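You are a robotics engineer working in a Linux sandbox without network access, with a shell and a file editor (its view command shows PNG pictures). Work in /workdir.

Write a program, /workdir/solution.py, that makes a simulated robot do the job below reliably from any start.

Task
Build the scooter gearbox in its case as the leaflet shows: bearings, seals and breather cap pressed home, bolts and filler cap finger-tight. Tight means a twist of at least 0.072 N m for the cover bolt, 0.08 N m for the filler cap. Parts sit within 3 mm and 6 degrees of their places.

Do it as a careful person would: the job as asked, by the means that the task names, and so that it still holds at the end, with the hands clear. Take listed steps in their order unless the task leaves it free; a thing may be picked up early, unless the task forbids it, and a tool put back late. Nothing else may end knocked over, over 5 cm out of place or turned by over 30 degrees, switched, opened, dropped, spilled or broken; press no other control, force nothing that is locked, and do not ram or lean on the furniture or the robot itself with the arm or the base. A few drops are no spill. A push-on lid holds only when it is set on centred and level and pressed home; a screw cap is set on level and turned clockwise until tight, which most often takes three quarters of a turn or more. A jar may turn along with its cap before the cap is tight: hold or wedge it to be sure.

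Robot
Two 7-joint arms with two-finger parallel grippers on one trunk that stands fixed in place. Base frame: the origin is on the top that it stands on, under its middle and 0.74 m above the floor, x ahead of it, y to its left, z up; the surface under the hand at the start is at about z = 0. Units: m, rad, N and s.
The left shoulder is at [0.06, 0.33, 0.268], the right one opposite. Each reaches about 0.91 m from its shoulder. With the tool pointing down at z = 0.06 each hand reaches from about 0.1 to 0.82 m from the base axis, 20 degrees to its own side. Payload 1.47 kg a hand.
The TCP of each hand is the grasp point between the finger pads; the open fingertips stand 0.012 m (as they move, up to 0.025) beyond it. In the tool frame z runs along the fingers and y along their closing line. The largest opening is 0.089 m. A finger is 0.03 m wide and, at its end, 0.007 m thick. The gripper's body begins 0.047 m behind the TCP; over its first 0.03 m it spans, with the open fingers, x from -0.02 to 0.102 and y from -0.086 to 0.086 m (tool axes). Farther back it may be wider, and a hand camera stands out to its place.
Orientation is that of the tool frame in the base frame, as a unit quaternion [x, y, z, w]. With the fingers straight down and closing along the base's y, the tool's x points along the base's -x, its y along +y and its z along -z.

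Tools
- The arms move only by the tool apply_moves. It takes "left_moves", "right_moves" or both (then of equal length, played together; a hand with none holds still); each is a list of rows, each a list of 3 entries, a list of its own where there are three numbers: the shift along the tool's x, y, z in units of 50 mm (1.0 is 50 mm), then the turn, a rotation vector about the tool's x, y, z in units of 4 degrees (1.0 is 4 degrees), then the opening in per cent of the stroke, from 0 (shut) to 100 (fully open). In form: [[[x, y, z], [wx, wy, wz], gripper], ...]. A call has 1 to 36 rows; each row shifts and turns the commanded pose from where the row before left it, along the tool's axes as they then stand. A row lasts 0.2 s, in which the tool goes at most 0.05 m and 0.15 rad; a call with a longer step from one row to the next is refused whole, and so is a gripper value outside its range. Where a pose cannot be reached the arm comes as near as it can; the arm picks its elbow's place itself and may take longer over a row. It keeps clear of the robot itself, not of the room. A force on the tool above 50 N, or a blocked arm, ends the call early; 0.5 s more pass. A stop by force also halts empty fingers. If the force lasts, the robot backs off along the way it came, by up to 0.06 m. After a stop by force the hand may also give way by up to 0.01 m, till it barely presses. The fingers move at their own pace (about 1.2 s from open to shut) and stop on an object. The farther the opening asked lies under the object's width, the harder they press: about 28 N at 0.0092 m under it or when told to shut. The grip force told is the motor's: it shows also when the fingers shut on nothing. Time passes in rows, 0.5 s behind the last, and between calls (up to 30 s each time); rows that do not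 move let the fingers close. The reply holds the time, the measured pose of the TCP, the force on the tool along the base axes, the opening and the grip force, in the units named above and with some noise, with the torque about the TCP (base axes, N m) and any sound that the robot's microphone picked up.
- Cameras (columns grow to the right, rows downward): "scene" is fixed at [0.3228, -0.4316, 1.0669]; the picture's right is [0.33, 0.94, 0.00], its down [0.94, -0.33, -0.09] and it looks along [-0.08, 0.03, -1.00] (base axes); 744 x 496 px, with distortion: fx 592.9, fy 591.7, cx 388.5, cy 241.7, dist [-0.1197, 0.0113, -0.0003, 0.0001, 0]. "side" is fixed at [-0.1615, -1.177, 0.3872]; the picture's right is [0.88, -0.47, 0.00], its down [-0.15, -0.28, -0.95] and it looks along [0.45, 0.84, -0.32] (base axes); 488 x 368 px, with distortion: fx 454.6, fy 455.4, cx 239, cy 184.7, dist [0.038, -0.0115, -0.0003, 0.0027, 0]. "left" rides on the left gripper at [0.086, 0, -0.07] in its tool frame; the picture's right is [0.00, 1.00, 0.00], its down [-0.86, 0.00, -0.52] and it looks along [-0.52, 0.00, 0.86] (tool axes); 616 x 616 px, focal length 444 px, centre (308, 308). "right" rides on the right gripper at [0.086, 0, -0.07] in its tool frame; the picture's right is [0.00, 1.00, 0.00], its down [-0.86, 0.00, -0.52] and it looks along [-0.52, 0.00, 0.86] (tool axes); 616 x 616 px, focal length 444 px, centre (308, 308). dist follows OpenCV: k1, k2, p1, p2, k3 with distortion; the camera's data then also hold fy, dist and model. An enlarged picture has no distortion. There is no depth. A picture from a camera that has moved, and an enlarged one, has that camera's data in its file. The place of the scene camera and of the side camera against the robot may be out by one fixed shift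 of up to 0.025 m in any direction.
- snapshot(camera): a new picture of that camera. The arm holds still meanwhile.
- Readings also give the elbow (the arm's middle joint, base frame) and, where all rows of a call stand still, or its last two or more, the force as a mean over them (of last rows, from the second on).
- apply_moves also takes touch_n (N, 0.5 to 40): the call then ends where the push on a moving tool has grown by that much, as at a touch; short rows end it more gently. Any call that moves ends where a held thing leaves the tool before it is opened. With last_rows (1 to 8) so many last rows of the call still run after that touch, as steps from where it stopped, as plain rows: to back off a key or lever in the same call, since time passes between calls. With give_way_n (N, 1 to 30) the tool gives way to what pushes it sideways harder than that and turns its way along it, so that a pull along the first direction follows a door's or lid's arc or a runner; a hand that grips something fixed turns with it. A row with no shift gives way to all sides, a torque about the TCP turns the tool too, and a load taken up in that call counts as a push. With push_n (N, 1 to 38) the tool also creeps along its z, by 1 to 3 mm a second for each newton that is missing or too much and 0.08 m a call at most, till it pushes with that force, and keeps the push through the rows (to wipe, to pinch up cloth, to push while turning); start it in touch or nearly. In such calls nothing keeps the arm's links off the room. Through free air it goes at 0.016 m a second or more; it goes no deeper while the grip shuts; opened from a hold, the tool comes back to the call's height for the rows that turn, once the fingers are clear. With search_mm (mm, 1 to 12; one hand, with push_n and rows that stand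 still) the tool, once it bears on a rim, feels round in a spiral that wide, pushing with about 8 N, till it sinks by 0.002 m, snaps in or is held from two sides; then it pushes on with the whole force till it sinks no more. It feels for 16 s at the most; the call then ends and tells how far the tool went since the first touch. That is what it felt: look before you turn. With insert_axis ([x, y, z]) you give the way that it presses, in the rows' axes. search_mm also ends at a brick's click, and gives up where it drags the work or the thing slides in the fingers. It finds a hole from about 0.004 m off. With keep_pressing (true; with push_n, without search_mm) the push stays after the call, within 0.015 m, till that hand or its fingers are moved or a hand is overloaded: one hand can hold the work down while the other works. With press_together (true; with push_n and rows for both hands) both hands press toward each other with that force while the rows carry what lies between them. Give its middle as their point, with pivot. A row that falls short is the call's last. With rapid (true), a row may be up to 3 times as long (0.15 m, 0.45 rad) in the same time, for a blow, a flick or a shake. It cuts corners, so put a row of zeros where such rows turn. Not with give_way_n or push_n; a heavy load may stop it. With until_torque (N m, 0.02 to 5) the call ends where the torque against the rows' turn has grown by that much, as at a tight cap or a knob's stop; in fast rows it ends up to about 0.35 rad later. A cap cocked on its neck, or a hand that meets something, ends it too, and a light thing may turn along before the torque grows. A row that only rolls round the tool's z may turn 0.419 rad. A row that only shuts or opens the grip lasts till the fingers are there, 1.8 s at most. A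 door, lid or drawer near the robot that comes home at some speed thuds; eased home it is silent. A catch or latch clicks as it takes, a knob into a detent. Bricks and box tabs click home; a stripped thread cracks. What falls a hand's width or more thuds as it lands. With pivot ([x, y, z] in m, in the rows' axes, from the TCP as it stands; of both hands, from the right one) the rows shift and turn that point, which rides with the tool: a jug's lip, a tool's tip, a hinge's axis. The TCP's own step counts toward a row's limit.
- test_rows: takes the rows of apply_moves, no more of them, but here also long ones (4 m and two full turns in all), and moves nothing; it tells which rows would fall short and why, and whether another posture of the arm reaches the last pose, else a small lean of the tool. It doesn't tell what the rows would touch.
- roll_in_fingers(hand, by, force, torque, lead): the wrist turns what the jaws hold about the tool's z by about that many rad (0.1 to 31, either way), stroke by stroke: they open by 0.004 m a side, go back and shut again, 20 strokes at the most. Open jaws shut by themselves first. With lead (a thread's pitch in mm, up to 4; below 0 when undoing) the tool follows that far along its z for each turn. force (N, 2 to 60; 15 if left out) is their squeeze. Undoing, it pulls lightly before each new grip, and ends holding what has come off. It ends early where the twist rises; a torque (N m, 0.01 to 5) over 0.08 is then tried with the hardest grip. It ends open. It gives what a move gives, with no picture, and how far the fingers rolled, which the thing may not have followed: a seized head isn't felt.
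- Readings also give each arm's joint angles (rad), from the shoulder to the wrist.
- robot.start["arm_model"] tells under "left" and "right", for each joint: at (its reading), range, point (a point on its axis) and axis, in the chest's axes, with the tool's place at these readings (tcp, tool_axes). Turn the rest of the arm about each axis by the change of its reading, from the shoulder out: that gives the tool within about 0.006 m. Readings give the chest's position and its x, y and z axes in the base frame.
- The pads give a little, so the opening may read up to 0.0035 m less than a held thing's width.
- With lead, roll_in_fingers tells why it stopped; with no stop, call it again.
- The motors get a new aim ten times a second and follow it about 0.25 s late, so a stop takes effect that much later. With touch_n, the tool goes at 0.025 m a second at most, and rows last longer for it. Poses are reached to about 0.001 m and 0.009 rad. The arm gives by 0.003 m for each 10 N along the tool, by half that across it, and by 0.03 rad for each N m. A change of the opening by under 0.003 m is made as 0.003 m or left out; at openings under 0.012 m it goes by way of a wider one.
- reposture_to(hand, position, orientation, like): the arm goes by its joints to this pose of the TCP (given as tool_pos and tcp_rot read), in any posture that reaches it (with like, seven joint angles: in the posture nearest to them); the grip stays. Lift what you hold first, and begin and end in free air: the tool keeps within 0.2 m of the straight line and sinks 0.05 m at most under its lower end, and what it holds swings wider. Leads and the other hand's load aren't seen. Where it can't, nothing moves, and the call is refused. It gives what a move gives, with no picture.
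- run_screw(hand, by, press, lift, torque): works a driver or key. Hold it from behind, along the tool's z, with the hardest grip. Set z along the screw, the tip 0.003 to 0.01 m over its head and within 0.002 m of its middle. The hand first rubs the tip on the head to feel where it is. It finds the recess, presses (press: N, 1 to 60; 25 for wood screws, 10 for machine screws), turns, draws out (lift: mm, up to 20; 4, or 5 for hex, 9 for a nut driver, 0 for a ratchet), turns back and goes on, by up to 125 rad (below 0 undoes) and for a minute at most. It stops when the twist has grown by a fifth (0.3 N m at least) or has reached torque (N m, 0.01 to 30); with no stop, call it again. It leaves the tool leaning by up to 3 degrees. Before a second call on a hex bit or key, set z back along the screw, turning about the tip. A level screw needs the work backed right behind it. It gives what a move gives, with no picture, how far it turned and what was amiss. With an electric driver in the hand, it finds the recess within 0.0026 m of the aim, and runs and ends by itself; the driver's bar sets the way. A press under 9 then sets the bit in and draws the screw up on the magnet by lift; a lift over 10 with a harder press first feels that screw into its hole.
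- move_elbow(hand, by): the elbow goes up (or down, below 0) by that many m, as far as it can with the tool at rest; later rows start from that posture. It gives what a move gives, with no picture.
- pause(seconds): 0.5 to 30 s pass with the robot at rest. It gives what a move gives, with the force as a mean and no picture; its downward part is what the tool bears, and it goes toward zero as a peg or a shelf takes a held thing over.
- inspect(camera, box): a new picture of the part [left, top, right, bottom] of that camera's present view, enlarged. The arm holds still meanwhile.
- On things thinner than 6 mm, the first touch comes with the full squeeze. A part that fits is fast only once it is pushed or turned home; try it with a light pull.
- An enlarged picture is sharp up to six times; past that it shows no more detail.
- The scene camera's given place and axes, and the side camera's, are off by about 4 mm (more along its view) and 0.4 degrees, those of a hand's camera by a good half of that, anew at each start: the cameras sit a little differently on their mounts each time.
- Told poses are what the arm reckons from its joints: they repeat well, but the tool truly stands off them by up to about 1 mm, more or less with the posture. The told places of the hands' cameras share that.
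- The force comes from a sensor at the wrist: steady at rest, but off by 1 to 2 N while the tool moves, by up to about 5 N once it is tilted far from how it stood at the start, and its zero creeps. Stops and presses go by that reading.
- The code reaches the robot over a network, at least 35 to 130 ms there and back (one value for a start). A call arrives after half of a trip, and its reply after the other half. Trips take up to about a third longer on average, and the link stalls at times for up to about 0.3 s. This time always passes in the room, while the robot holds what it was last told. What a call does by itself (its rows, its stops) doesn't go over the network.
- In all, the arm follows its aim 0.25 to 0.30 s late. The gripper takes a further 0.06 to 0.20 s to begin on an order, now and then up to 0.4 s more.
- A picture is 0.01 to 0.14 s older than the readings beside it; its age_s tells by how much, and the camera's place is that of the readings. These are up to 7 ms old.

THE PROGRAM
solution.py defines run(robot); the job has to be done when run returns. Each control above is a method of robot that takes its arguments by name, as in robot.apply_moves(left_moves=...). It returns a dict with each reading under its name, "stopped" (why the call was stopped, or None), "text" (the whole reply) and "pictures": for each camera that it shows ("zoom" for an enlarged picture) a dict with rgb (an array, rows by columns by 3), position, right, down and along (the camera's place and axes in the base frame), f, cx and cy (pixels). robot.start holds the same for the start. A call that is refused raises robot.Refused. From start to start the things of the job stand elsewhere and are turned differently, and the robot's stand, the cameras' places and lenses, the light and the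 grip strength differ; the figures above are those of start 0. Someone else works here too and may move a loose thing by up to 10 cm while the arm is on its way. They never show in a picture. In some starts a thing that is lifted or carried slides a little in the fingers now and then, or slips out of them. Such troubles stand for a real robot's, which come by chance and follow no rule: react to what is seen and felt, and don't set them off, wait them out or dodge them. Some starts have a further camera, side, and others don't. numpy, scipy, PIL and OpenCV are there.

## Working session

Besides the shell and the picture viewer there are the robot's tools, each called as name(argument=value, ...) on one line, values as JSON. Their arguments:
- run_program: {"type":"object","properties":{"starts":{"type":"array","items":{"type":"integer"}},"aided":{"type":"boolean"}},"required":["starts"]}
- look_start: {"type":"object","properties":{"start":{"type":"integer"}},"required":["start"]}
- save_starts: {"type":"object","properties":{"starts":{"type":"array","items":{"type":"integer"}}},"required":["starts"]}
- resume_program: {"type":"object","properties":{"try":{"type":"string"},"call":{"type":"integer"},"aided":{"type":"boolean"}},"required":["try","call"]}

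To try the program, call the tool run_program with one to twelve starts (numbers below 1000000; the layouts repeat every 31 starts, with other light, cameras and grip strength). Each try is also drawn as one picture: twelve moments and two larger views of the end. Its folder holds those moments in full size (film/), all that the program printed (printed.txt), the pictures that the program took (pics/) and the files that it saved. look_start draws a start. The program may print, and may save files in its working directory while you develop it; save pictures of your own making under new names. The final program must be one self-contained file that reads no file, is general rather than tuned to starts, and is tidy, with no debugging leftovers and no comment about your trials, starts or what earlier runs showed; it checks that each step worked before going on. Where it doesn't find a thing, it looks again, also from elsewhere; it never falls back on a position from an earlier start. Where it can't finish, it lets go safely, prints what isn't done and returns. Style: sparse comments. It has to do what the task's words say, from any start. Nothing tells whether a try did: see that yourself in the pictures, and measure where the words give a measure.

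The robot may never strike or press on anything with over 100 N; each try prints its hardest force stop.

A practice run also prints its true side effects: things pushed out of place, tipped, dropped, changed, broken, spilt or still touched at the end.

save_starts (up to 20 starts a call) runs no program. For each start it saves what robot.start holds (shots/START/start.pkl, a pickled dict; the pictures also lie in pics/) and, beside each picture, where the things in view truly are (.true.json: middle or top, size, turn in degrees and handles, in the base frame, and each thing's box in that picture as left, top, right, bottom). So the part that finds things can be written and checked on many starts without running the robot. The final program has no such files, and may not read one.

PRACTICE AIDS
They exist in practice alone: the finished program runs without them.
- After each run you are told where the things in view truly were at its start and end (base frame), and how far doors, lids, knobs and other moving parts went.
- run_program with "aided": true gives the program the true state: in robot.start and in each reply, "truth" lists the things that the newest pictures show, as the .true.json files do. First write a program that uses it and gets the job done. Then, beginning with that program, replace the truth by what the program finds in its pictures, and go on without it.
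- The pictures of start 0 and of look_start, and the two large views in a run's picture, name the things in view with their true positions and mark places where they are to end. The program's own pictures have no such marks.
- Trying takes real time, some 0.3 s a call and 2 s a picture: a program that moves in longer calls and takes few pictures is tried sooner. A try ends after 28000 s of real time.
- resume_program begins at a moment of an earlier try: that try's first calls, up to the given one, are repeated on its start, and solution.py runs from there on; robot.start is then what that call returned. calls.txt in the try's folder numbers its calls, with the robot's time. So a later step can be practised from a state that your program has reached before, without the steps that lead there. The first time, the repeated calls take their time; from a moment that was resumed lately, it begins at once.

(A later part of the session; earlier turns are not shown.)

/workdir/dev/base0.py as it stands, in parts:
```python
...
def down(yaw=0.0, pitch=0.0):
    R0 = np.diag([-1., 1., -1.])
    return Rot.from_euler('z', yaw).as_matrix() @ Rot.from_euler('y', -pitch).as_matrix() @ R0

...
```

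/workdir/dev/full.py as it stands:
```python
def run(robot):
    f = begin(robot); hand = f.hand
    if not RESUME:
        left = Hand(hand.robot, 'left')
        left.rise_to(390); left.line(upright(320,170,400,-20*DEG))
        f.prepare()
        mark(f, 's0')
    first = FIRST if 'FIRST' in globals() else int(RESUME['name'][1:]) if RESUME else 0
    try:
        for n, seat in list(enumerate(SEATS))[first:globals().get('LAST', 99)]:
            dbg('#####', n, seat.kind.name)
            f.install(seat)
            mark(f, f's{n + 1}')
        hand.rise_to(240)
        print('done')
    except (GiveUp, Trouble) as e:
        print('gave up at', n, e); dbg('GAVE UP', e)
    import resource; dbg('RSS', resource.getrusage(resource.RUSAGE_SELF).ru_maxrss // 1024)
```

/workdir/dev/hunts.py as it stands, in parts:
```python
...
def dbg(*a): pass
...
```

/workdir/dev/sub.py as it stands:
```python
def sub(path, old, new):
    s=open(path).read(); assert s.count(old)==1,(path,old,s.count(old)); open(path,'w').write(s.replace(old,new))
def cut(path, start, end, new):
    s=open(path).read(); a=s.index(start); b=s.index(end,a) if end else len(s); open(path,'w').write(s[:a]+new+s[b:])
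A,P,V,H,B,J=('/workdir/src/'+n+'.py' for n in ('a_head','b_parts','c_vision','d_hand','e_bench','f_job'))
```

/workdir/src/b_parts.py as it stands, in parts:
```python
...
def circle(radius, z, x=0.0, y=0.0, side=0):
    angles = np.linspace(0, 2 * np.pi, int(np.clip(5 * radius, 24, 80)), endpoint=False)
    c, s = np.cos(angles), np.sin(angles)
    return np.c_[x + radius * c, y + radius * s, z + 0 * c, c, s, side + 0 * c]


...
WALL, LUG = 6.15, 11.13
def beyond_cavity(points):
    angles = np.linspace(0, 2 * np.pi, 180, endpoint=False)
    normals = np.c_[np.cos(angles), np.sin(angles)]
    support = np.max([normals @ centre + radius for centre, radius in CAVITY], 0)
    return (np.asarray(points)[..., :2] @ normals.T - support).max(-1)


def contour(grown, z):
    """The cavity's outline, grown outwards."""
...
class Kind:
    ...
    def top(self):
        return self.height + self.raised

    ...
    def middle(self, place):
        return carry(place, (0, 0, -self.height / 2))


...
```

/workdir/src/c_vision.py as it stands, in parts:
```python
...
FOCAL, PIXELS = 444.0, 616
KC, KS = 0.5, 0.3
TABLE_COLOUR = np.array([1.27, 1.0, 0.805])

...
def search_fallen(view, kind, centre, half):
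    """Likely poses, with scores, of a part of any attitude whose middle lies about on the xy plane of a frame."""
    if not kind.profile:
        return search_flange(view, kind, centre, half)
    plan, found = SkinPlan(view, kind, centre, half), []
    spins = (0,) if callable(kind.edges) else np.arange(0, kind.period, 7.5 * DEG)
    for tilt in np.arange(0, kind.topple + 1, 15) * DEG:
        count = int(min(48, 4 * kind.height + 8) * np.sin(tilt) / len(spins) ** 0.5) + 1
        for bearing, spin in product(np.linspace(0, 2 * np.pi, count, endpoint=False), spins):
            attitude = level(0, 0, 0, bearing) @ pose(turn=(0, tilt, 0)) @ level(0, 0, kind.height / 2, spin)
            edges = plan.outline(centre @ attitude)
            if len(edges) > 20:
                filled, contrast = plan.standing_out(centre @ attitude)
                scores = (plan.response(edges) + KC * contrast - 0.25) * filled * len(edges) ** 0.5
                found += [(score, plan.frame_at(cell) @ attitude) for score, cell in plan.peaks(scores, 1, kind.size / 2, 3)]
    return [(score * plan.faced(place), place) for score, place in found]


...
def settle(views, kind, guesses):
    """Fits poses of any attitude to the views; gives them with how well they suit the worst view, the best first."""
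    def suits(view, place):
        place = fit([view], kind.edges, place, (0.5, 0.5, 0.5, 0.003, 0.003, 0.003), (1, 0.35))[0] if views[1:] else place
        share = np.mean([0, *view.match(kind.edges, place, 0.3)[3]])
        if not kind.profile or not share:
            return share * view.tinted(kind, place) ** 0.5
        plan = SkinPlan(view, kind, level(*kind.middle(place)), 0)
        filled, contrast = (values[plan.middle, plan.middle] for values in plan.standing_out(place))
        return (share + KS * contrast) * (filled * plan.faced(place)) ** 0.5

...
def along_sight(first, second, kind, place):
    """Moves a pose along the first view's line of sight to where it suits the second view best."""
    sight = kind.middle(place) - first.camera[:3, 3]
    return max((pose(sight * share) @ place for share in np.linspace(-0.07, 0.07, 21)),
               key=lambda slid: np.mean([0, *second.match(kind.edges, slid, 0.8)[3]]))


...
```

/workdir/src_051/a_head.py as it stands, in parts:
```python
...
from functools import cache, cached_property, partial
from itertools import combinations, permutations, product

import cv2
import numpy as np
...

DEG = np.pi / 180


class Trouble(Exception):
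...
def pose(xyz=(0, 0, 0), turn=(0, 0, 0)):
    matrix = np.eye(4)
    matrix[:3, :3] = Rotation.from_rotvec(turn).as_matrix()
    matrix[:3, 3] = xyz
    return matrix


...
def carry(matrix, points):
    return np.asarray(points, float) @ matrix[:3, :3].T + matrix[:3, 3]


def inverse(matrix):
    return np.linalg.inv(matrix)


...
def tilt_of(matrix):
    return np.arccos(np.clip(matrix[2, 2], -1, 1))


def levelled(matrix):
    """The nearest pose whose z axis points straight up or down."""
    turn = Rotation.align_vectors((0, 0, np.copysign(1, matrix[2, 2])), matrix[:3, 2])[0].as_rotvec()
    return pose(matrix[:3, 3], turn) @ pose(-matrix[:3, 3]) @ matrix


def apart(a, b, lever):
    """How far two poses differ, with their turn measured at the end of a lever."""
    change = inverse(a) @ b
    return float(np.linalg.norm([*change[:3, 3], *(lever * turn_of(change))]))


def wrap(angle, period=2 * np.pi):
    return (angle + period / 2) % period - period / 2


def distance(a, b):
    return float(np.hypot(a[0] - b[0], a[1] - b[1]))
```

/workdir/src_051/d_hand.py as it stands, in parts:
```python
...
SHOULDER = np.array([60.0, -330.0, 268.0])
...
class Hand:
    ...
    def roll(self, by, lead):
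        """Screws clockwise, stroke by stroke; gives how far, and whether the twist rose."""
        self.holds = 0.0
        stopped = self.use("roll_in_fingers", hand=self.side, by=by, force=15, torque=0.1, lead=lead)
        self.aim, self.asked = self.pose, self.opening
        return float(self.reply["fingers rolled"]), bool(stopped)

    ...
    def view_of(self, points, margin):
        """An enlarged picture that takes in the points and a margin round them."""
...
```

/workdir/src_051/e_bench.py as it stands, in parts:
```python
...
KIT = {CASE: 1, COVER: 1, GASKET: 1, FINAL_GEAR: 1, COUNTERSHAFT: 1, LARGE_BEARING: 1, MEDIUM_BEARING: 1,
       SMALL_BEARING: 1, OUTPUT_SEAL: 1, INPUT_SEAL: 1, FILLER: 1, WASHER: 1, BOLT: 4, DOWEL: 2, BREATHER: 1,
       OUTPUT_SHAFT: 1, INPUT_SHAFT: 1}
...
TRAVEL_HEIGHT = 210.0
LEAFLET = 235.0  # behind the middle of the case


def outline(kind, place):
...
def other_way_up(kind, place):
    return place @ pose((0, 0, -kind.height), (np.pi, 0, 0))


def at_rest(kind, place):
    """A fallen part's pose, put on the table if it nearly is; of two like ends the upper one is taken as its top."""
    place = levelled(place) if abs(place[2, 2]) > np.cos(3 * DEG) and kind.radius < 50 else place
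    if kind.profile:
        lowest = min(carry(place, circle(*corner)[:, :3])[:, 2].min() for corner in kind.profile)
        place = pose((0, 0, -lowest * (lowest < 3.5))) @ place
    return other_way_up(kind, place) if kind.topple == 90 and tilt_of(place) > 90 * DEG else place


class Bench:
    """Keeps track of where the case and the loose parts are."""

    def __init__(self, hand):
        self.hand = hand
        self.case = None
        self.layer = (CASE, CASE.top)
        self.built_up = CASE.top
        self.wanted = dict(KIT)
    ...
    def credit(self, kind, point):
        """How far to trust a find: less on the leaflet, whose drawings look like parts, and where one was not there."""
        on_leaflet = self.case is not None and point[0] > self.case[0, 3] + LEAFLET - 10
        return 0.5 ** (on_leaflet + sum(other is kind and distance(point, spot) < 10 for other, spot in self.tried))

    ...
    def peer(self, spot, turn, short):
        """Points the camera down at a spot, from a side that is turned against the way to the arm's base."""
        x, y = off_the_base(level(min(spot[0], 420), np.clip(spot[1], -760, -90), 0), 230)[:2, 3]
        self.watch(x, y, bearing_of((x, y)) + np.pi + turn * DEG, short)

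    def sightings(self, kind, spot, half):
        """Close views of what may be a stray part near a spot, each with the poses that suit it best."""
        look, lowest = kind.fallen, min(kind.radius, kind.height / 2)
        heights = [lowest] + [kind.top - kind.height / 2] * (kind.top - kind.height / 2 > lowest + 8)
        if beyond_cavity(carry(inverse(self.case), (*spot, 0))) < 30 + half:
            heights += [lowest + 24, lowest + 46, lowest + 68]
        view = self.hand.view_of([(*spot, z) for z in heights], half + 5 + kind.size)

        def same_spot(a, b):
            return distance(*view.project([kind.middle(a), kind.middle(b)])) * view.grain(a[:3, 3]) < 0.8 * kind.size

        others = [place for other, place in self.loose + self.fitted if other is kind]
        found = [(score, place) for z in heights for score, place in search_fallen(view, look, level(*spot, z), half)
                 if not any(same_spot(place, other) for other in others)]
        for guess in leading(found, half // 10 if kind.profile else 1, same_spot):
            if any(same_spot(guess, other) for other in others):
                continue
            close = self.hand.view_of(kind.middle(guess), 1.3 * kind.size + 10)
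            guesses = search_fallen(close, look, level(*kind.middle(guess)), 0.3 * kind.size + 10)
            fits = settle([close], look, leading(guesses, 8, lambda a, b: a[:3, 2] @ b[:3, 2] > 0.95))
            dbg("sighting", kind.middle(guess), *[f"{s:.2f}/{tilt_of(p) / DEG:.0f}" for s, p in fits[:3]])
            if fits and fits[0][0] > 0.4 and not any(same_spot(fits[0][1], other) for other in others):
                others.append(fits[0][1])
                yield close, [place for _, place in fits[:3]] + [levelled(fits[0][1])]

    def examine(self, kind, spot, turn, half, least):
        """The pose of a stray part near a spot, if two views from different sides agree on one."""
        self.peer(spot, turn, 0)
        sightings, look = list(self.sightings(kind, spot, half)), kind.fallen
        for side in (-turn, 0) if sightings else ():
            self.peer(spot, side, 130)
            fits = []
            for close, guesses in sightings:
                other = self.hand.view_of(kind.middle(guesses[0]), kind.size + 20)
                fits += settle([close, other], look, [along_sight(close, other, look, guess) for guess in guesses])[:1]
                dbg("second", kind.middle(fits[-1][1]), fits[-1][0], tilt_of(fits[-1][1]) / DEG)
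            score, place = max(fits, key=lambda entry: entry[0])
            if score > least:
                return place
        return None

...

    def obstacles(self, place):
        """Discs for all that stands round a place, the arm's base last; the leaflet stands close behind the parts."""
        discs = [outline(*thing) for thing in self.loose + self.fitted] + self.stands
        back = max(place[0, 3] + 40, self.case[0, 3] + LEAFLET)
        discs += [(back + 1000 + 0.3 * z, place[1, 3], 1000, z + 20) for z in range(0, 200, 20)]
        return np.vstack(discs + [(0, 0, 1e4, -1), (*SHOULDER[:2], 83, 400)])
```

```bash
cd /workdir && python - <<'E'
exec(open('/workdir/dev/sub.py').read())
sub(V,'KC, KS = 0.5, 0.3\n','')
sub(V,'KC * contrast','0.5 * contrast'); sub(V,'KS * contrast','0.3 * contrast')
sub(B,'''        heights = [lowest] + [kind.top - kind.height / 2] * (kind.top - kind.height / 2 > lowest + 8)
        if beyond_cavity(carry(inverse(self.case), (*spot, 0))) < 30 + half:
            heights += [lowest + 24, lowest + 46, lowest + 68]
''','''        by_case = beyond_cavity(carry(inverse(self.case), (*spot, 0))) < 30 + half
        heights = lowest + np.array([4, 35, 68][:3 if by_case else 1 + (kind.height > 50)])
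''')
sub(B,'''if fits and fits[0][0] > 0.4 and''','''if fits and fits[0][0] > 0.55 and''')
cut(B,'    def examine(','    def obstacles(','''    def examine(self, kind, spot, turn, half):
        """The pose of a stray part near a spot on which two views from different sides agree best, and how well."""
        self.peer(spot, turn, 0)
        sightings, look, best = list(self.sightings(kind, spot, half)), kind.fallen, (0, None)
        for side in (-turn, 0) if sightings else ():
            self.peer(spot, side, 130)
            for close, guesses in sightings:
                other = self.hand.view_of(kind.middle(guesses[0]), kind.size + 20)
                score, place = settle([close, other], look, [along_sight(close, other, look, at) for at in guesses])[0]
                score *= self.credit(kind, place[:3, 3]) ** 0.25 * (lowest_of(kind, place) > -7)
                dbg("second", kind.middle(place), score, tilt_of(place) / DEG)
                best = max(best, (score, place), key=FIRST)
                if best[0] > SURE:
                    return best
        return best

    def hunt(self, kind, near):
        """Finds a part that may lie in any attitude, beginning near a point; the longer it takes, the less will do."""
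        steps = np.array(sorted(product(range(-2, 3), repeat=2), key=np.linalg.norm))
        spots = [(spot, turn) for turn, shift in ((80, 0), (-80, 55)) for spot in near[:2] + shift + 110 * steps
                 if -80 < spot[0] < 560 and -850 < spot[1] < 20 and distance(spot, SHOULDER) > 40]
        best, checked = (0, None), []
        for number, (spot, turn) in enumerate(spots):
            score, place = self.examine(kind, spot, turn, 60)
            if score > 0.38 and all(distance(kind.middle(place), other) > 8 for other in checked):
                checked.append(kind.middle(place))
                best = max(best, (score - 0.1, place), self.examine(kind, checked[-1][:2], -turn, 20), key=FIRST)
            if best[0] > max(SURE - 0.016 * number, 0.4):
                return at_rest(kind, best[1])
        return None

''')
sub(B,'''LEAFLET = 235.0  # behind the middle of the case
''','''LEAFLET = 235.0  # behind the middle of the case
SURE = 0.68
''')
cut(B,'def at_rest(','class Bench','''def lowest_of(kind, place):
    edges = np.vstack([circle(*corner) for corner in kind.profile] or [contour(WALL, -kind.height)])
    return carry(place, edges[:, :3])[:, 2].min()


def steady_tilts(kind):
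    """The tilts at which a part lies on a level top."""
    corners = np.array([(side * radius, z) for radius, z in kind.profile for side in (1, -1)], np.float32)
    corners = cv2.convexHull(corners)[:, 0] if kind.profile else np.zeros((0, 2))
    return [0] + [abs(np.arctan2(z, x)) for x, z in np.roll(corners, -1, 0) - corners if np.hypot(x, z) > 7]


def at_rest(kind, place):
    """A fallen part's pose, laid on the table if it nearly is; of two like ends the upper one is taken as its top."""
    change = min(np.array(steady_tilts(kind)) - tilt_of(place), key=abs)
    if lowest_of(kind, place) < 3.5:
        if abs(change) * kind.size < 2:
            place = tipped(place, kind.middle(place), change)
        place = pose((0, 0, -lowest_of(kind, place))) @ place
    return other_way_up(kind, place) if kind.topple == 90 and tilt_of(place) > 90 * DEG else place


''')
cut(A,'def levelled(','def apart(','''def tipped(matrix, pivot, by):
    """A pose turned about a point so that its tilt grows by an angle."""
    way = np.arctan2(matrix[1, 2], matrix[0, 2])
    return pose(pivot, (-by * np.sin(way), by * np.cos(way), 0)) @ pose(-pivot) @ matrix


def levelled(matrix):
    """The nearest pose whose z axis points straight up or down."""
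    return tipped(matrix, matrix[:3, 3], -wrap(tilt_of(matrix), np.pi))


''')
sub(A,'''DEG = np.pi / 180
''','''DEG = np.pi / 180
FIRST, SECOND = itemgetter(0), itemgetter(1)
''')
sub(A,'''from itertools import combinations, permutations, product
''','''from itertools import combinations, permutations, product
from operator import itemgetter
''')
import re
for f in (V,B,J):
    s=open(f).read()
    s=re.sub(r'key=lambda (entry|grip): \1\[0\]\)','key=FIRST)',s); s=re.sub(r'key=lambda (entry|grip): \1\[1\]\)','key=SECOND)',s)
    s=re.sub(r'key=lambda (entry|grip): -\1\[0\]\)','key=FIRST, reverse=True)',s)
    open(f,'w').write(s)
E
sed -i "s/FIRST if 'FIRST' in globals()/BEGIN if 'BEGIN' in globals()/" dev/full.py
python - <<'E'
__name__='x'
exec(open('/workdir/dev/hunts.py').read())
for k in KIT: print(k.name, sorted(set(np.round(np.array(steady_tilts(k))/DEG,1).tolist())))
p=pose((1,2,3),(.3,.2,.5)); print(tilt_of(p),tilt_of(tipped(p,p[:3,3],.1)),tilt_of(levelled(p)),tilt_of(levelled(pose((1,2,3),(2.8,.2,.5)))))
E
```

```text
case [0.0]
cover [0.0]
gasket [0.0]
final gear [0.0, 90.0, 159.7, 180.0]
countershaft [0.0, 15.0, 90.0, 136.3, 180.0]
large bearing [0.0, 90.0, 180.0]
medium bearing [0.0, 90.0, 180.0]
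small bearing [0.0, 90.0, 180.0]
output seal [0.0, 90.0, 180.0]
input seal [0.0, 90.0, 180.0]
filler cap [0.0, 46.7, 90.0, 180.0]
thrust washer [0.0, 180.0]
bolt [0.0, 79.7, 101.4, 180.0]
dowel [0.0, 90.0, 180.0]
breather cap [0.0, 90.0, 180.0]
output shaft [0.0, 59.1, 90.0, 93.1, 180.0]
input shaft [0.0, 54.2, 90.0, 93.3, 180.0]
0.35676240687786054 0.45676240687786046 0.0 3.141592653589793
```

```bash
cd /workdir && ls && wc -l src/*.py && cat src/a_head.py src/b_parts.py
```

```text
dev
pics
runs
shots
solution.py
src
src_051
src_old
start0
    96 src/a_head.py
   206 src/b_parts.py
   387 src/c_vision.py
   276 src/d_hand.py
   289 src/e_bench.py
   641 src/f_job.py
    20 src/g_run.py
   119 src/z_dev.py
  2034 total
"""Builds the scooter gearbox with the right hand, in the order of the leaflet.

Lengths are in mm and angles in rad. Poses are 4 x 4 matrices in the robot's base frame.
"""
from contextlib import suppress
from dataclasses import dataclass, replace
from functools import cache, cached_property, partial
from itertools import combinations, permutations, product
from operator import itemgetter

import cv2
import numpy as np
from scipy import ndimage
from scipy.optimize import least_squares
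from scipy.spatial.distance import cdist
from scipy.spatial.transform import Rotation

DEG = np.pi / 180
FIRST, SECOND = itemgetter(0), itemgetter(1)


class Trouble(Exception):
    """A step did not work this time."""


class OutOfReach(Trouble):
    """The arm fell short of a pose."""


class GiveUp(Exception):
    """The job cannot go on."""


# Poses

def pose(xyz=(0, 0, 0), turn=(0, 0, 0)):
    matrix = np.eye(4)
    matrix[:3, :3] = Rotation.from_rotvec(turn).as_matrix()
    matrix[:3, 3] = xyz
    return matrix


def level(x, y, z, yaw=0.0):
    return pose((x, y, z), (0, 0, yaw))


def upright(x, y, z, yaw, pitch=0.0):
    """Tool pose with the fingers down; the camera looks towards the bearing yaw."""
    return level(x, y, z, yaw) @ pose(turn=(0, np.pi - pitch, 0))


def carry(matrix, points):
    return np.asarray(points, float) @ matrix[:3, :3].T + matrix[:3, 3]


def inverse(matrix):
    return np.linalg.inv(matrix)


def turn_of(matrix):
    return Rotation.from_matrix(matrix[:3, :3]).as_rotvec()


def yaw_of(matrix):
    return np.arctan2(-matrix[0, 1], matrix[1, 1])


def tilt_of(matrix):
    return np.arccos(np.clip(matrix[2, 2], -1, 1))


def tipped(matrix, pivot, by):
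    """A pose turned about a point so that its tilt grows by an angle."""
    way = np.arctan2(matrix[1, 2], matrix[0, 2])
    return pose(pivot, (-by * np.sin(way), by * np.cos(way), 0)) @ pose(-pivot) @ matrix


def levelled(matrix):
    """The nearest pose whose z axis points straight up or down."""
    return tipped(matrix, matrix[:3, 3], -wrap(tilt_of(matrix), np.pi))


def apart(a, b, lever):
    """How far two poses differ, with their turn measured at the end of a lever."""
    change = inverse(a) @ b
    return float(np.linalg.norm([*change[:3, 3], *(lever * turn_of(change))]))


def wrap(angle, period=2 * np.pi):
    return (angle + period / 2) % period - period / 2


def distance(a, b):
    return float(np.hypot(a[0] - b[0], a[1] - b[1]))


# Shapes. An edge point is x, y, z, its outward normal, and the side from which it shows (0: any, 1: near, -1: far).

def circle(radius, z, x=0.0, y=0.0, side=0):
    angles = np.linspace(0, 2 * np.pi, int(np.clip(5 * radius, 24, 80)), endpoint=False)
    c, s = np.cos(angles), np.sin(angles)
    return np.c_[x + radius * c, y + radius * s, z + 0 * c, c, s, side + 0 * c]


def rings(z, *radii):
    return np.vstack([circle(radius, z) for radius in radii])


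def moved(edges, by):
    return np.c_[carry(by, edges[:, :3]), edges[:, 3:5] @ by[:2, :2].T, edges[:, 5]]


def repeated(edges, count):
    return np.vstack([moved(edges, level(0, 0, 0, 2 * np.pi * i / count)) for i in range(count)])


def straight(x, y_from, y_to, z):
    return np.linspace((x, y_from, z, 1, 0, 0), (x, y_to, z, 1, 0, 0), 8)


def within(profile, points, depth):
    """Which points lie that deep in a turned body."""
    radii, heights = np.transpose(profile)
    return np.hypot(points[..., 0], points[..., 1]) < np.interp(-points[..., 2], -heights, radii, 0, 0) - depth


def silhouette(profile, eye):
    """The edges of a turned body that show from a point in its own frame; those along its axis have no normal."""
    edges = [circle(*corner) for corner in profile]
    for (radius, top), (_, foot) in zip(profile, profile[1:]):
        if top - foot > 3 and np.hypot(*eye[:2]) > 2 * radius:
            for side in (1, -1):
                angle = np.arctan2(eye[1], eye[0]) + side * np.arccos(radius / np.hypot(*eye[:2]))
                ends = [(radius * np.cos(angle), radius * np.sin(angle), z, 0, 0, 0) for z in (top - 0.5, foot + 0.5)]
                edges.append(np.linspace(*ends, int(1.5 * (top - foot))))
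    edges = np.vstack(edges)
    steps = np.geomspace(1, 4 * max(profile)[0], 16)[:, None] * eye / np.linalg.norm(eye)
    return edges[~within(profile, edges[:, None, :3] + steps, 0.2).any(1)]


# The case, its gasket and its cover share one plan, with x towards the output shaft.
INPUT, COUNTER, OUTPUT = (-57.8, 0.0), (-7.6, 0.0), (46.6, 0.0)
BOLT_HOLES = ((-87.55, -35.33), (87.55, 45.47), (87.55, -45.47), (-87.55, 35.33))
DOWEL_HOLES = ((-17.87, 58.3), (44.5, -61.25))
NIPPLE, FILLER_HOLE = (6.35, 34.13), (8.4, -34.14)
CAVITY = ((INPUT, 33.05), (COUNTER, 46.1), (OUTPUT, 48.05))
WALL, LUG = 6.15, 11.13


def beyond_cavity(points):
    angles = np.linspace(0, 2 * np.pi, 180, endpoint=False)
    normals = np.c_[np.cos(angles), np.sin(angles)]
    support = np.max([normals @ centre + radius for centre, radius in CAVITY], 0)
    return (np.asarray(points)[..., :2] @ normals.T - support).max(-1)


def contour(grown, z):
    """The cavity's outline, grown outwards."""
    corners = np.vstack([circle(radius + grown, 0, *centre)[:, :2] for centre, radius in CAVITY])
    hull = cv2.convexHull(corners.astype(np.float32))[:, 0].astype(float)
    loop = np.vstack([hull, hull[:1]])
    run = np.r_[0, np.cumsum(np.linalg.norm(np.diff(loop, axis=0), axis=1))]
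    at = np.arange(0, run[-1], 2.5)
    x, y = (np.interp(at, run, loop[:, i]) for i in (0, 1))
    normal = np.c_[np.roll(y, -1) - np.roll(y, 1), np.roll(x, 1) - np.roll(x, -1)]
    return np.c_[x, y, z + 0 * x, normal / np.linalg.norm(normal, axis=1, keepdims=True), 0 * x]


def flange(z, bolt_radius, dowel_radius, hollow):
    outer = contour(WALL, z)
    edges = [contour(0, z)] if hollow else []
    for centre in BOLT_HOLES + DOWEL_HOLES:
        lug = circle(LUG, z, *centre)
        outer = outer[np.linalg.norm(outer[:, :2] - centre, axis=1) > LUG + 1]
        edges += [lug[beyond_cavity(lug) > WALL + 1],
                  circle(bolt_radius if centre in BOLT_HOLES else dowel_radius, z, *centre)]
    return np.vstack(edges + [outer])


# Tints as log(red / green) and log(green / blue) with their spreads, then brightness against the surroundings.
TINTS = {
    "table": (0.24, 0.26, 0.10, 0.20, 0.0, 9.0),
    "wood": (0.23, 0.35, 0.13, 0.20, 0.0, 9.0),
    "grey": (0.04, 0.02, 0.12, 0.18, 0.0, 9.0),
    "steel": (0.07, 0.05, 0.15, 0.2, 0.0, 9.0),
    "bright": (0.04, 0.03, 0.13, 0.20, 0.9, 9.0),
    "dark": (0.03, 0.0, 0.12, 0.18, 0.0, 0.95),
    "hole": (0.17, 0.14, 0.18, 0.24, 0.0, 1.0),
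    "blue": (-0.32, -0.42, 0.25, 0.25, 0.0, 9.0),
    "red": (0.78, 0.10, 0.22, 0.15, 0.0, 9.0),
    "brown": (0.47, 0.17, 0.12, 0.13, 0.0, 9.0),
    "orange": (0.57, 0.64, 0.20, 0.36, 0.0, 9.0),
    "yellow": (0.18, 0.64, 0.16, 0.20, 0.0, 9.0),
    "green": (-0.34, 0.27, 0.20, 0.20, 0.0, 9.0),
}


@dataclass(frozen=True, eq=False)
class Kind:
    """A kind of part; its frame lies in the middle of its top face.

    It is searched for by its rims and by the tints at its probes, and measured by its edges, which repeat
    with the period. It lies raised above the table if it comes on a stand. The search ignores finer detail.
    When it has fallen it is known by its profile (radius, z) and its skin's tints, tilted by up to topple degrees.
    """
    name: str
    height: float
    radius: float
    rims: np.ndarray
    probes: tuple
    edges: np.ndarray
    period: float = 0.0
    raised: float = 0.0
    detail: float = 0.2
    profile: tuple = ()
    skin: tuple = ()
    topple: float = 180.0

    @cached_property
    def fallen(self):
        if not self.profile:
            return self
        edges = np.vstack([self.edges, self.rims]) if self.radius > 30 else partial(silhouette, self.profile)
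        return replace(self, probes=self.probes[:1] * (len(self.skin) > 1), edges=edges)

    @property
    def top(self):
        return self.height + self.raised

    @property
    def size(self):
        return float(np.hypot(self.radius, self.height / 2))

    def middle(self, place):
        return carry(place, (0, 0, -self.height / 2))


def ring_part(name, height, radius, radii, skin, *probes):
    probes = tuple((tint, circle(at, 0)) for tint, at in probes)
    upper = [(at, 0) for at in radii] + [(radius, radii[-1] - radius)]
    lower = [(at, -height - z) for at, z in upper[::-1]]
    return Kind(name, height, radius, rings(0, *radii), (*probes, ("table", circle(radius + 5, -height / 2))),
                rings(0, *radii), profile=(*upper, *lower), skin=skin, topple=90)


def shaft(name, height, radius, steps, *profile):
    probes = (("bright", circle(3.0, 0)), ("grey", circle(radius - 2, 24 - height, side=1)),
              ("wood", circle(17, 10 - height, side=1)))
    edges = np.vstack([circle(*profile[0])] + [circle(*profile[step], side=1) for step in steps])
    return Kind(name, height, radius, circle(*profile[0]), probes, edges, raised=6, profile=profile, skin=("steel",))


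def gear(name, height, radius, hub, recess, hole, raised, *profile):
    probes = (("grey", circle(hub[-1] - 2.5, 0)), ("grey", circle(recess[0] + 2, recess[1])))
    edges = np.vstack([rings(0, *hub), repeated(circle(*hole), 6)])
    return Kind(name, height, radius, np.vstack([rings(0, *hub), circle(*recess)]), probes, edges, 60 * DEG, raised,
                profile=(*((at, 0) for at in hub), *profile), skin=("steel",), topple=45)


def flange_part(name, height, holes, hollow, tint, raised=0.0, more=np.zeros((0, 6))):
    edges = flange(0, *holes, hollow)
    return Kind(name, height, 105, edges, ((tint, contour(3, 0)),), np.vstack([edges, more]), 360 * DEG, raised)


LARGE_BEARING = ring_part("large bearing", 12, 20, (9.16, 11.16, 17.34, 19.06), ("steel", "dark"),
                          ("dark", 14.2), ("bright", 10.2))
MEDIUM_BEARING = ring_part("medium bearing", 11, 17.5, (8.16, 10.16, 14.86, 16.58), ("steel", "blue"), ("blue", 12.5))
SMALL_BEARING = ring_part("small bearing", 10, 16, (6.7, 8.66, 13.38, 15.04), ("steel", "red"), ("red", 11))
DOWEL = ring_part("dowel", 18, 6, (3.94, 5.14), ("steel",), ("bright", 4.6), ("hole", 1.5))
OUTPUT_SEAL = ring_part("output seal", 9, 16, (8.6, 15.24), ("dark",), ("dark", 10.2), ("dark", 13.5))
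INPUT_SEAL = ring_part("input seal", 9, 13, (7.76, 12.12), ("brown",), ("brown", 10))
BREATHER = replace(ring_part("breather cap", 15, 7.5, (5.5,), ("dark",), ("dark", 1.5), ("dark", 4.6)),
                   rims=np.vstack([circle(5.5, 0), circle(7.5, -2)]),
                   edges=np.vstack([circle(5.5, 0), circle(7.5, -2), circle(7.5, -15, side=1)]),
                   profile=((5.5, 0), (7.5, -2), (7.5, -15), (4.3, -15)), topple=180)
FLUTE = np.array([(12.52, 0, 0, 1, 0, 0), (11.13, 1.96, 0, 0.985, 0.174, 0),
                  (11.85, 1.13, 0, 0.62, 0.78, 0), (11.85, -1.13, 0, 0.62, -0.78, 0)])
FILLER = replace(ring_part("filler cap", 21, 12.5, (11.9,), ("orange",), ("orange", 3), ("orange", 9)),
                 edges=repeated(FLUTE, 18), period=20 * DEG, detail=0.9, topple=180,
                 profile=((12.3, 0), (12.3, -13.5), (5.7, -13.5), (5.7, -20.5)))
OUTPUT_SHAFT = shaft("output shaft", 92, 12, (4, 5, 6), (6.22, 0), (8.3, -2), (8.3, -48), (9.73, -50), (9.73, -68.85),
                     (11.97, -68.85), (11.97, -83.7), (7.3, -83.7), (7.3, -91.5))
INPUT_SHAFT = shaft("input shaft", 82, 10.5, (2,), (5.54, 0), (7.35, -1.8), (7.35, -57), (10.5, -57), (10.5, -73.6),
                    (4.8, -73.6), (4.8, -81.5))
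COUNTERSHAFT = gear("countershaft", 52, 39, (5.52,), (31.9, -31), (4.95, -33.45, 21.97), 6, (7.35, -1.8), (7.35, -13),
                    (14, -13), (14, -31), (31.9, -31), (38, -31), (38, -43.5), (6.3, -43.5), (6.3, -52))
FINAL_GEAR = gear("final gear", 22, 43, (9.87, 15.02), (34.85, -10), (5.93, -12.55, 24.95), 0, (15.02, -10),
                  (34.85, -10), (42, -10), (42, -22))
WASHER = Kind("thrust washer", 2, 13, rings(0, 7.7, 13), (("yellow", circle(10.3, 0)), ("hole", circle(3, 0))),
              rings(0, 7.7, 13), raised=14, profile=((7.7, 0), (13, 0), (13, -2)), skin=("yellow",), topple=60)
RAILS = repeated(np.vstack([straight(x, side * 13, side * 19, -2) for x in (7, 11.2) for side in (1, -1)]), 2)
BOLT = Kind("bolt", 36, 8.5, circle(6.8, 0), (("yellow", circle(4, 0)), ("yellow", circle(7, -9))),
            np.vstack([repeated(straight(6.07, -2.6, 2.6, 0), 6), circle(8.47, -9.34, side=1),
                       circle(8.47, -10.26, side=1), circle(3.8, -33.6, side=1)]), 60 * DEG,
            profile=((6.5, 0), (6.5, -9.3), (8.47, -9.8), (3.9, -10.3), (3.9, -35)), skin=("yellow",))
CASE = flange_part("case", 63.7, (4.0, 5.97), True, "grey")
GASKET = flange_part("gasket", 1.2, (4.57, 6.37), True, "green", 12)
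COVER = flange_part("cover", 6, (4.4, 6.2), False, "grey", more=np.vstack(
    [circle(radius, 12, *centre) for centre, radii in ((INPUT, (13.17, 18.1)), (OUTPUT, (16.19, 21.12)))
     for radius in radii] + [circle(6.08, 3, *FILLER_HOLE)]))
```

```bash
cd /workdir && cat src/d_hand.py
```

```text
# The arm

STROKE = 88.8
SHOULDER = np.array([60.0, -330.0, 268.0])
FLIPPING_PLACE = upright(260, -430, 250, 90 * DEG)
FLIPPED_REACH = 540.0
GIVE = np.array([0.14, 0.14, 0.3])  # mm for each N


def tip_reach(opening):
    """How far the fingertips stand beyond the TCP."""
    return float(np.interp(opening, (0, 13, 27, 40, 53, 71, 89), (24.2, 24.8, 24.8, 24.0, 22.5, 18.2, 12.1)))


def bearing_of(point):
    return np.arctan2(point[1] - SHOULDER[1], point[0] - SHOULDER[0])


def wrist_of(tool):
    return carry(tool, (0, 0, -247))


def span(tool):
    """Distance from the shoulder to the wrist's centre when the wrist is not flipped."""
    wrist = wrist_of(tool)
    return float(np.hypot(distance(wrist, SHOULDER) - 76, wrist[2] - SHOULDER[2]))


def cramped(tool):
    """Whether the elbow would have to fold past its end for a pose, unless the wrist is flipped."""
    return span(tool) < 146


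def wrist_angle(tool, flipped):
    return wrap(bearing_of(wrist_of(tool)) + (0.75 if flipped else np.pi) - yaw_of(tool))


def strain(tool):
    """How awkward a pose is for the arm; 100 or more if it is out of reach."""
    inward = distance(tool[:3, 3], SHOULDER) - distance(wrist_of(tool), SHOULDER)
    beyond = span(tool) > 610 or inward > 150 or abs(wrist_angle(tool, cramped(tool))) > 2.7
    return 100 * beyond + 2 * cramped(tool) + max(inward, 0) / 30


def drawn_back(tool, by):
    """A pose moved back, as steeply as a part between the fingers allows."""
    way = tool[:3, (0, 2)] @ tool[2, (0, 2)]
    return pose(by * way / np.linalg.norm(way)) @ tool


def off_the_base(tool, least=215):
    """A pose moved out from the arm's base so far that the hand can turn freely."""
    out = tool[:2, 3] - SHOULDER[:2]
    return pose((*out * max(least / np.linalg.norm(out) - 1, 0), 0)) @ tool


def at_height(tool, height):
    return pose((0, 0, height - tool[2, 3])) @ tool


def between(start, end, step):
    """Poses along a straight line, one for each row."""
    shift, turn = end[:3, 3] - start[:3, 3], turn_of(inverse(start) @ end)
    count = int(max(np.linalg.norm(shift) / step, np.linalg.norm(turn) / 0.14)) + 1
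    return [pose(shift * i / count) @ start @ pose(turn=turn * i / count) for i in range(1, count + 1)]


class Arm:
    def __init__(self, start, side):
        self.model = model = start["arm_model"][side]
        self.chest = pose(1000 * np.asarray(start["chest position"]))
        self.tool = pose(1000 * np.asarray(model["tcp"]), turn_of(np.transpose(model["tool_axes"])))
        self.limits = np.transpose(model["range"])[:, :6] + [[0.05], [-0.05]]

    def forward(self, joints):
        chain = self.chest
        for at, point, axis, angle in zip(self.model["at"], self.model["point"], self.model["axis"], joints):
            pivot = 1000 * np.asarray(point)
            chain = chain @ pose(pivot, np.asarray(axis) * (angle - at)) @ pose(-pivot)
        return chain @ self.tool

    def posture(self, tool, flipped):
        """Joint angles for a tool pose, with the elbow up."""
        seed = np.array([0.8, -0.5, -0.6, 2.5, 2.7, -1] if flipped else [0, -0.5, 0, 2.5, 0, 1])
        seed[0] += bearing_of(tool[:3, 3])

        def misfit(joints):
            error = inverse(tool) @ self.forward([*joints, 0])
            return np.r_[error[:3, 3], 200 * (error[:3, 2] - (0, 0, 1)), (joints - seed) * (0.3, 0.3, 3, 0.3, 6, 0.3)]

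        joints = least_squares(misfit, seed, bounds=self.limits, ftol=1e-3).x
        return np.r_[joints, yaw_of(inverse(self.forward([*joints, 0])) @ tool)]


class Hand:
    def __init__(self, robot, side):
        self.robot, self.side = robot, side
        self.reply = robot.start
        self.asked = STROKE
        self.arm = Arm(robot.start, side) if 'arm_model' in robot.start else dev_arm(side)
        self.mount, self.gains = np.eye(4), np.ones(3)
        self.lens = None
        self.aim = self.pose
        self.holds = 0.0
        self.left_at = None
        self.snapped = False

    def reading(self, name):
        return np.asarray(self.reply[f"{self.side}_{name}"], float)

    @property
    def pose(self):
        return pose(1000 * self.reading("tool_pos"), Rotation.from_quat(self.reading("tcp_rot")).as_rotvec())

    @property
    def xyz(self):
        return self.pose[:3, 3]

    @property
    def opening(self):
        return 1000 * float(self.reading("opening"))

    @property
    def tips(self):
        """Height of the fingertips."""
        return self.xyz[2] - tip_reach(self.opening)

    @property
    def force(self):
        return self.reading("force")

    @property
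    def twist(self):
        return float(self.reading("torque")[2])

    @property
    def flipped(self):
        return bool(abs(self.reading("joint angles")[4]) > np.pi / 2)

    def use(self, control, **arguments):
        """Calls a control; gives the reason if it was stopped."""
        self.reply = getattr(self.robot, control)(**arguments)
        self.snapped |= any(line.startswith("heard") and "snap" in line for line in self.reply["text"].splitlines())
        if self.holds:
            self.left_at = self.xyz
        if self.opening < self.holds - 4:
            self.aim, self.holds = self.pose, 0.0
            raise Trouble("the part slipped out of the fingers")
        if "out of reach" in self.reply["text"]:
            self.aim = self.pose
            raise OutOfReach("the arm cannot reach there")
        return self.reply["stopped"]

    def follow(self, path, **options):
        """Takes the commanded pose through a list of poses, one for each row."""
        grip = float(np.clip(100 * self.asked / STROKE, 0, 100))
        stopped = None
        while path and not stopped:
            poses, path = [self.aim, *path[:36]], path[36:]
            steps = [inverse(a) @ b for a, b in zip(poses, poses[1:])]
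            rows = [[list(np.round(step[:3, 3] / 50, 6)), list(np.round(turn_of(step) / (4 * DEG), 6)), grip]
                    for step in steps]
            stopped = self.use("apply_moves", **{f"{self.side}_moves": rows}, **options)
            self.aim = poses[-1]
        if stopped:
            self.aim = at_height(min(poses, key=lambda tool: apart(tool, self.pose, 50)), self.xyz[2])
        if np.linalg.norm(self.force) < 3 and apart(self.aim, self.pose, 100) > 2.5:
            self.aim = self.pose
        return stopped

    def stay(self, rows, **options):
        return self.follow([self.aim] * rows, **options)

    def line(self, target, step=40.0, rest=0, **options):
        return self.follow(between(self.aim, target, step) + [target] * rest, **options)

    def through(self, corners):
        legs = [leg for leg in zip([self.aim] + corners, corners) if not np.allclose(*leg, atol=1e-3)]
        return self.follow([tool for leg in legs for tool in between(*leg, 45)] + corners[-1:])

    def arc(self, target, least):
        """Poses that lead round the arm's base to over a target, turning the way that the wrist allows."""
        first, last = off_the_base(self.aim, least), off_the_base(target, least)
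        swing = wrap(bearing_of(last[:3, 3]) - bearing_of(first[:3, 3]))
        wrist = self.reading("joint angles")[6]
        turn = swing + wrist - wrap(wrist + swing - yaw_of(last) + yaw_of(first))
        lean = turn_of(inverse(level(0, 0, 0, turn) @ first) @ last)
        radii = [distance(tool[:3, 3], SHOULDER) for tool in (first, last)]
        length = np.hypot(max(radii) * swing, radii[1] - radii[0])
        corners = []
        for share in np.linspace(0, 1, int(max(length / 42, abs(turn) / 0.13)) + 2):
            corner = level(0, 0, 0, share * turn) @ first @ pose(turn=share * lean)
            spoke = level(*SHOULDER, bearing_of(first[:3, 3]) + share * swing)
            corner[:3, 3] = carry(spoke, (np.interp(share, (0, 1), radii), 0, 0))
            corners.append(corner)
        return [self.aim, *corners, target]

    def shift(self, x=0.0, y=0.0, z=0.0, **options):
        return self.line(pose((x, y, z)) @ self.aim, **options)

    def rise_to(self, height, **options):
        if self.aim[2, 3] < height - 1:
            return self.shift(z=height - self.aim[2, 3], **options)
        return None

    def grip(self, opening):
        self.asked, self.holds = opening, 0.0
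        self.stay(2)

    def roll(self, by, lead):
        """Screws clockwise, stroke by stroke; gives how far, and whether the twist rose."""
        self.holds = 0.0
        stopped = self.use("roll_in_fingers", hand=self.side, by=by, force=15, torque=0.1, lead=lead)
        self.aim, self.asked = self.pose, self.opening
        return float(self.reply["fingers rolled"]), bool(stopped)

    def bear_down(self, force):
        """Builds up a straight push, cancelling the side force that the arm's give brings."""
        for _ in range(8):
            wanting = force - self.force[2]
            if wanting < 1.5 or self.shift(*GIVE * (*self.force[:2], -min(wanting + 1, 13)), step=1.5):
                break

    def ease(self):
        """Takes the strain off the tool without moving it."""
        if np.linalg.norm(self.aim[:3, 3] - self.xyz) > 1.2:
            self.line(pose(self.xyz - self.aim[:3, 3]) @ self.aim, step=3)

    def swing(self, target, flipped):
        """Goes through free air by the joints, in stages if the robot finds no way in one."""
        for stages in (1, 4, 8):
            try:
                way = np.linspace(self.reading("joint angles"), self.arm.posture(target, flipped), stages + 1)[1:]
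                for tool, joints in zip([*map(self.arm.forward, way[:-1]), target], way):
                    stopped = self.use("reposture_to", hand=self.side, position=list(tool[:3, 3] / 1000),
                                       orientation=list(Rotation.from_matrix(tool[:3, :3]).as_quat()), like=list(joints))
                    self.aim = self.pose if stopped else tool
                    if stopped:
                        raise Trouble("the arm met something on its way")
                return
            except self.robot.Refused:
                continue
        self.line(target)

    def travel(self, target, flipped=False):
        if distance(self.xyz, SHOULDER) < 210:
            self.line(off_the_base(self.aim))
        if flipped != self.flipped:
            self.swing(FLIPPING_PLACE, self.flipped)
            self.swing(FLIPPING_PLACE, flipped)
        self.swing(off_the_base(target), flipped)
        if distance(target[:3, 3], SHOULDER) < 215:
            self.line(target)

    def view(self, box=None):
        """Takes a picture. Once the lens's place on the hand is known, the picture is tied to the last reading."""
        if box is None:
            picture = self.robot.snapshot(camera=self.side)["pictures"][self.side]
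        else:
            picture = self.robot.inspect(camera=self.side, box=[int(v) for v in box])["pictures"]["zoom"]
        view = View(picture, self.pose, self.mount, self.gains)
        if self.lens is not None:
            view.told = self.pose @ self.lens
        return view

    def view_of(self, points, margin):
        """An enlarged picture that takes in the points and a margin round them."""
        local = (carry(inverse(self.pose), np.atleast_2d(points)) - LENS) @ LENS_AXES
        depth = np.maximum(local[:, 2:], 20)
        uv = PIXELS / 2 + FOCAL * local[:, :2] / depth
        low, high = (uv - FOCAL * margin / depth).min(0), (uv + FOCAL * margin / depth).max(0)
        size = int(np.clip((high - low).max(), PIXELS / 6 + 1, PIXELS))
        left, top = np.clip((low + high - size) / 2, 0, PIXELS - size).astype(int)
        return self.view((left, top, left + size, top + size))
```

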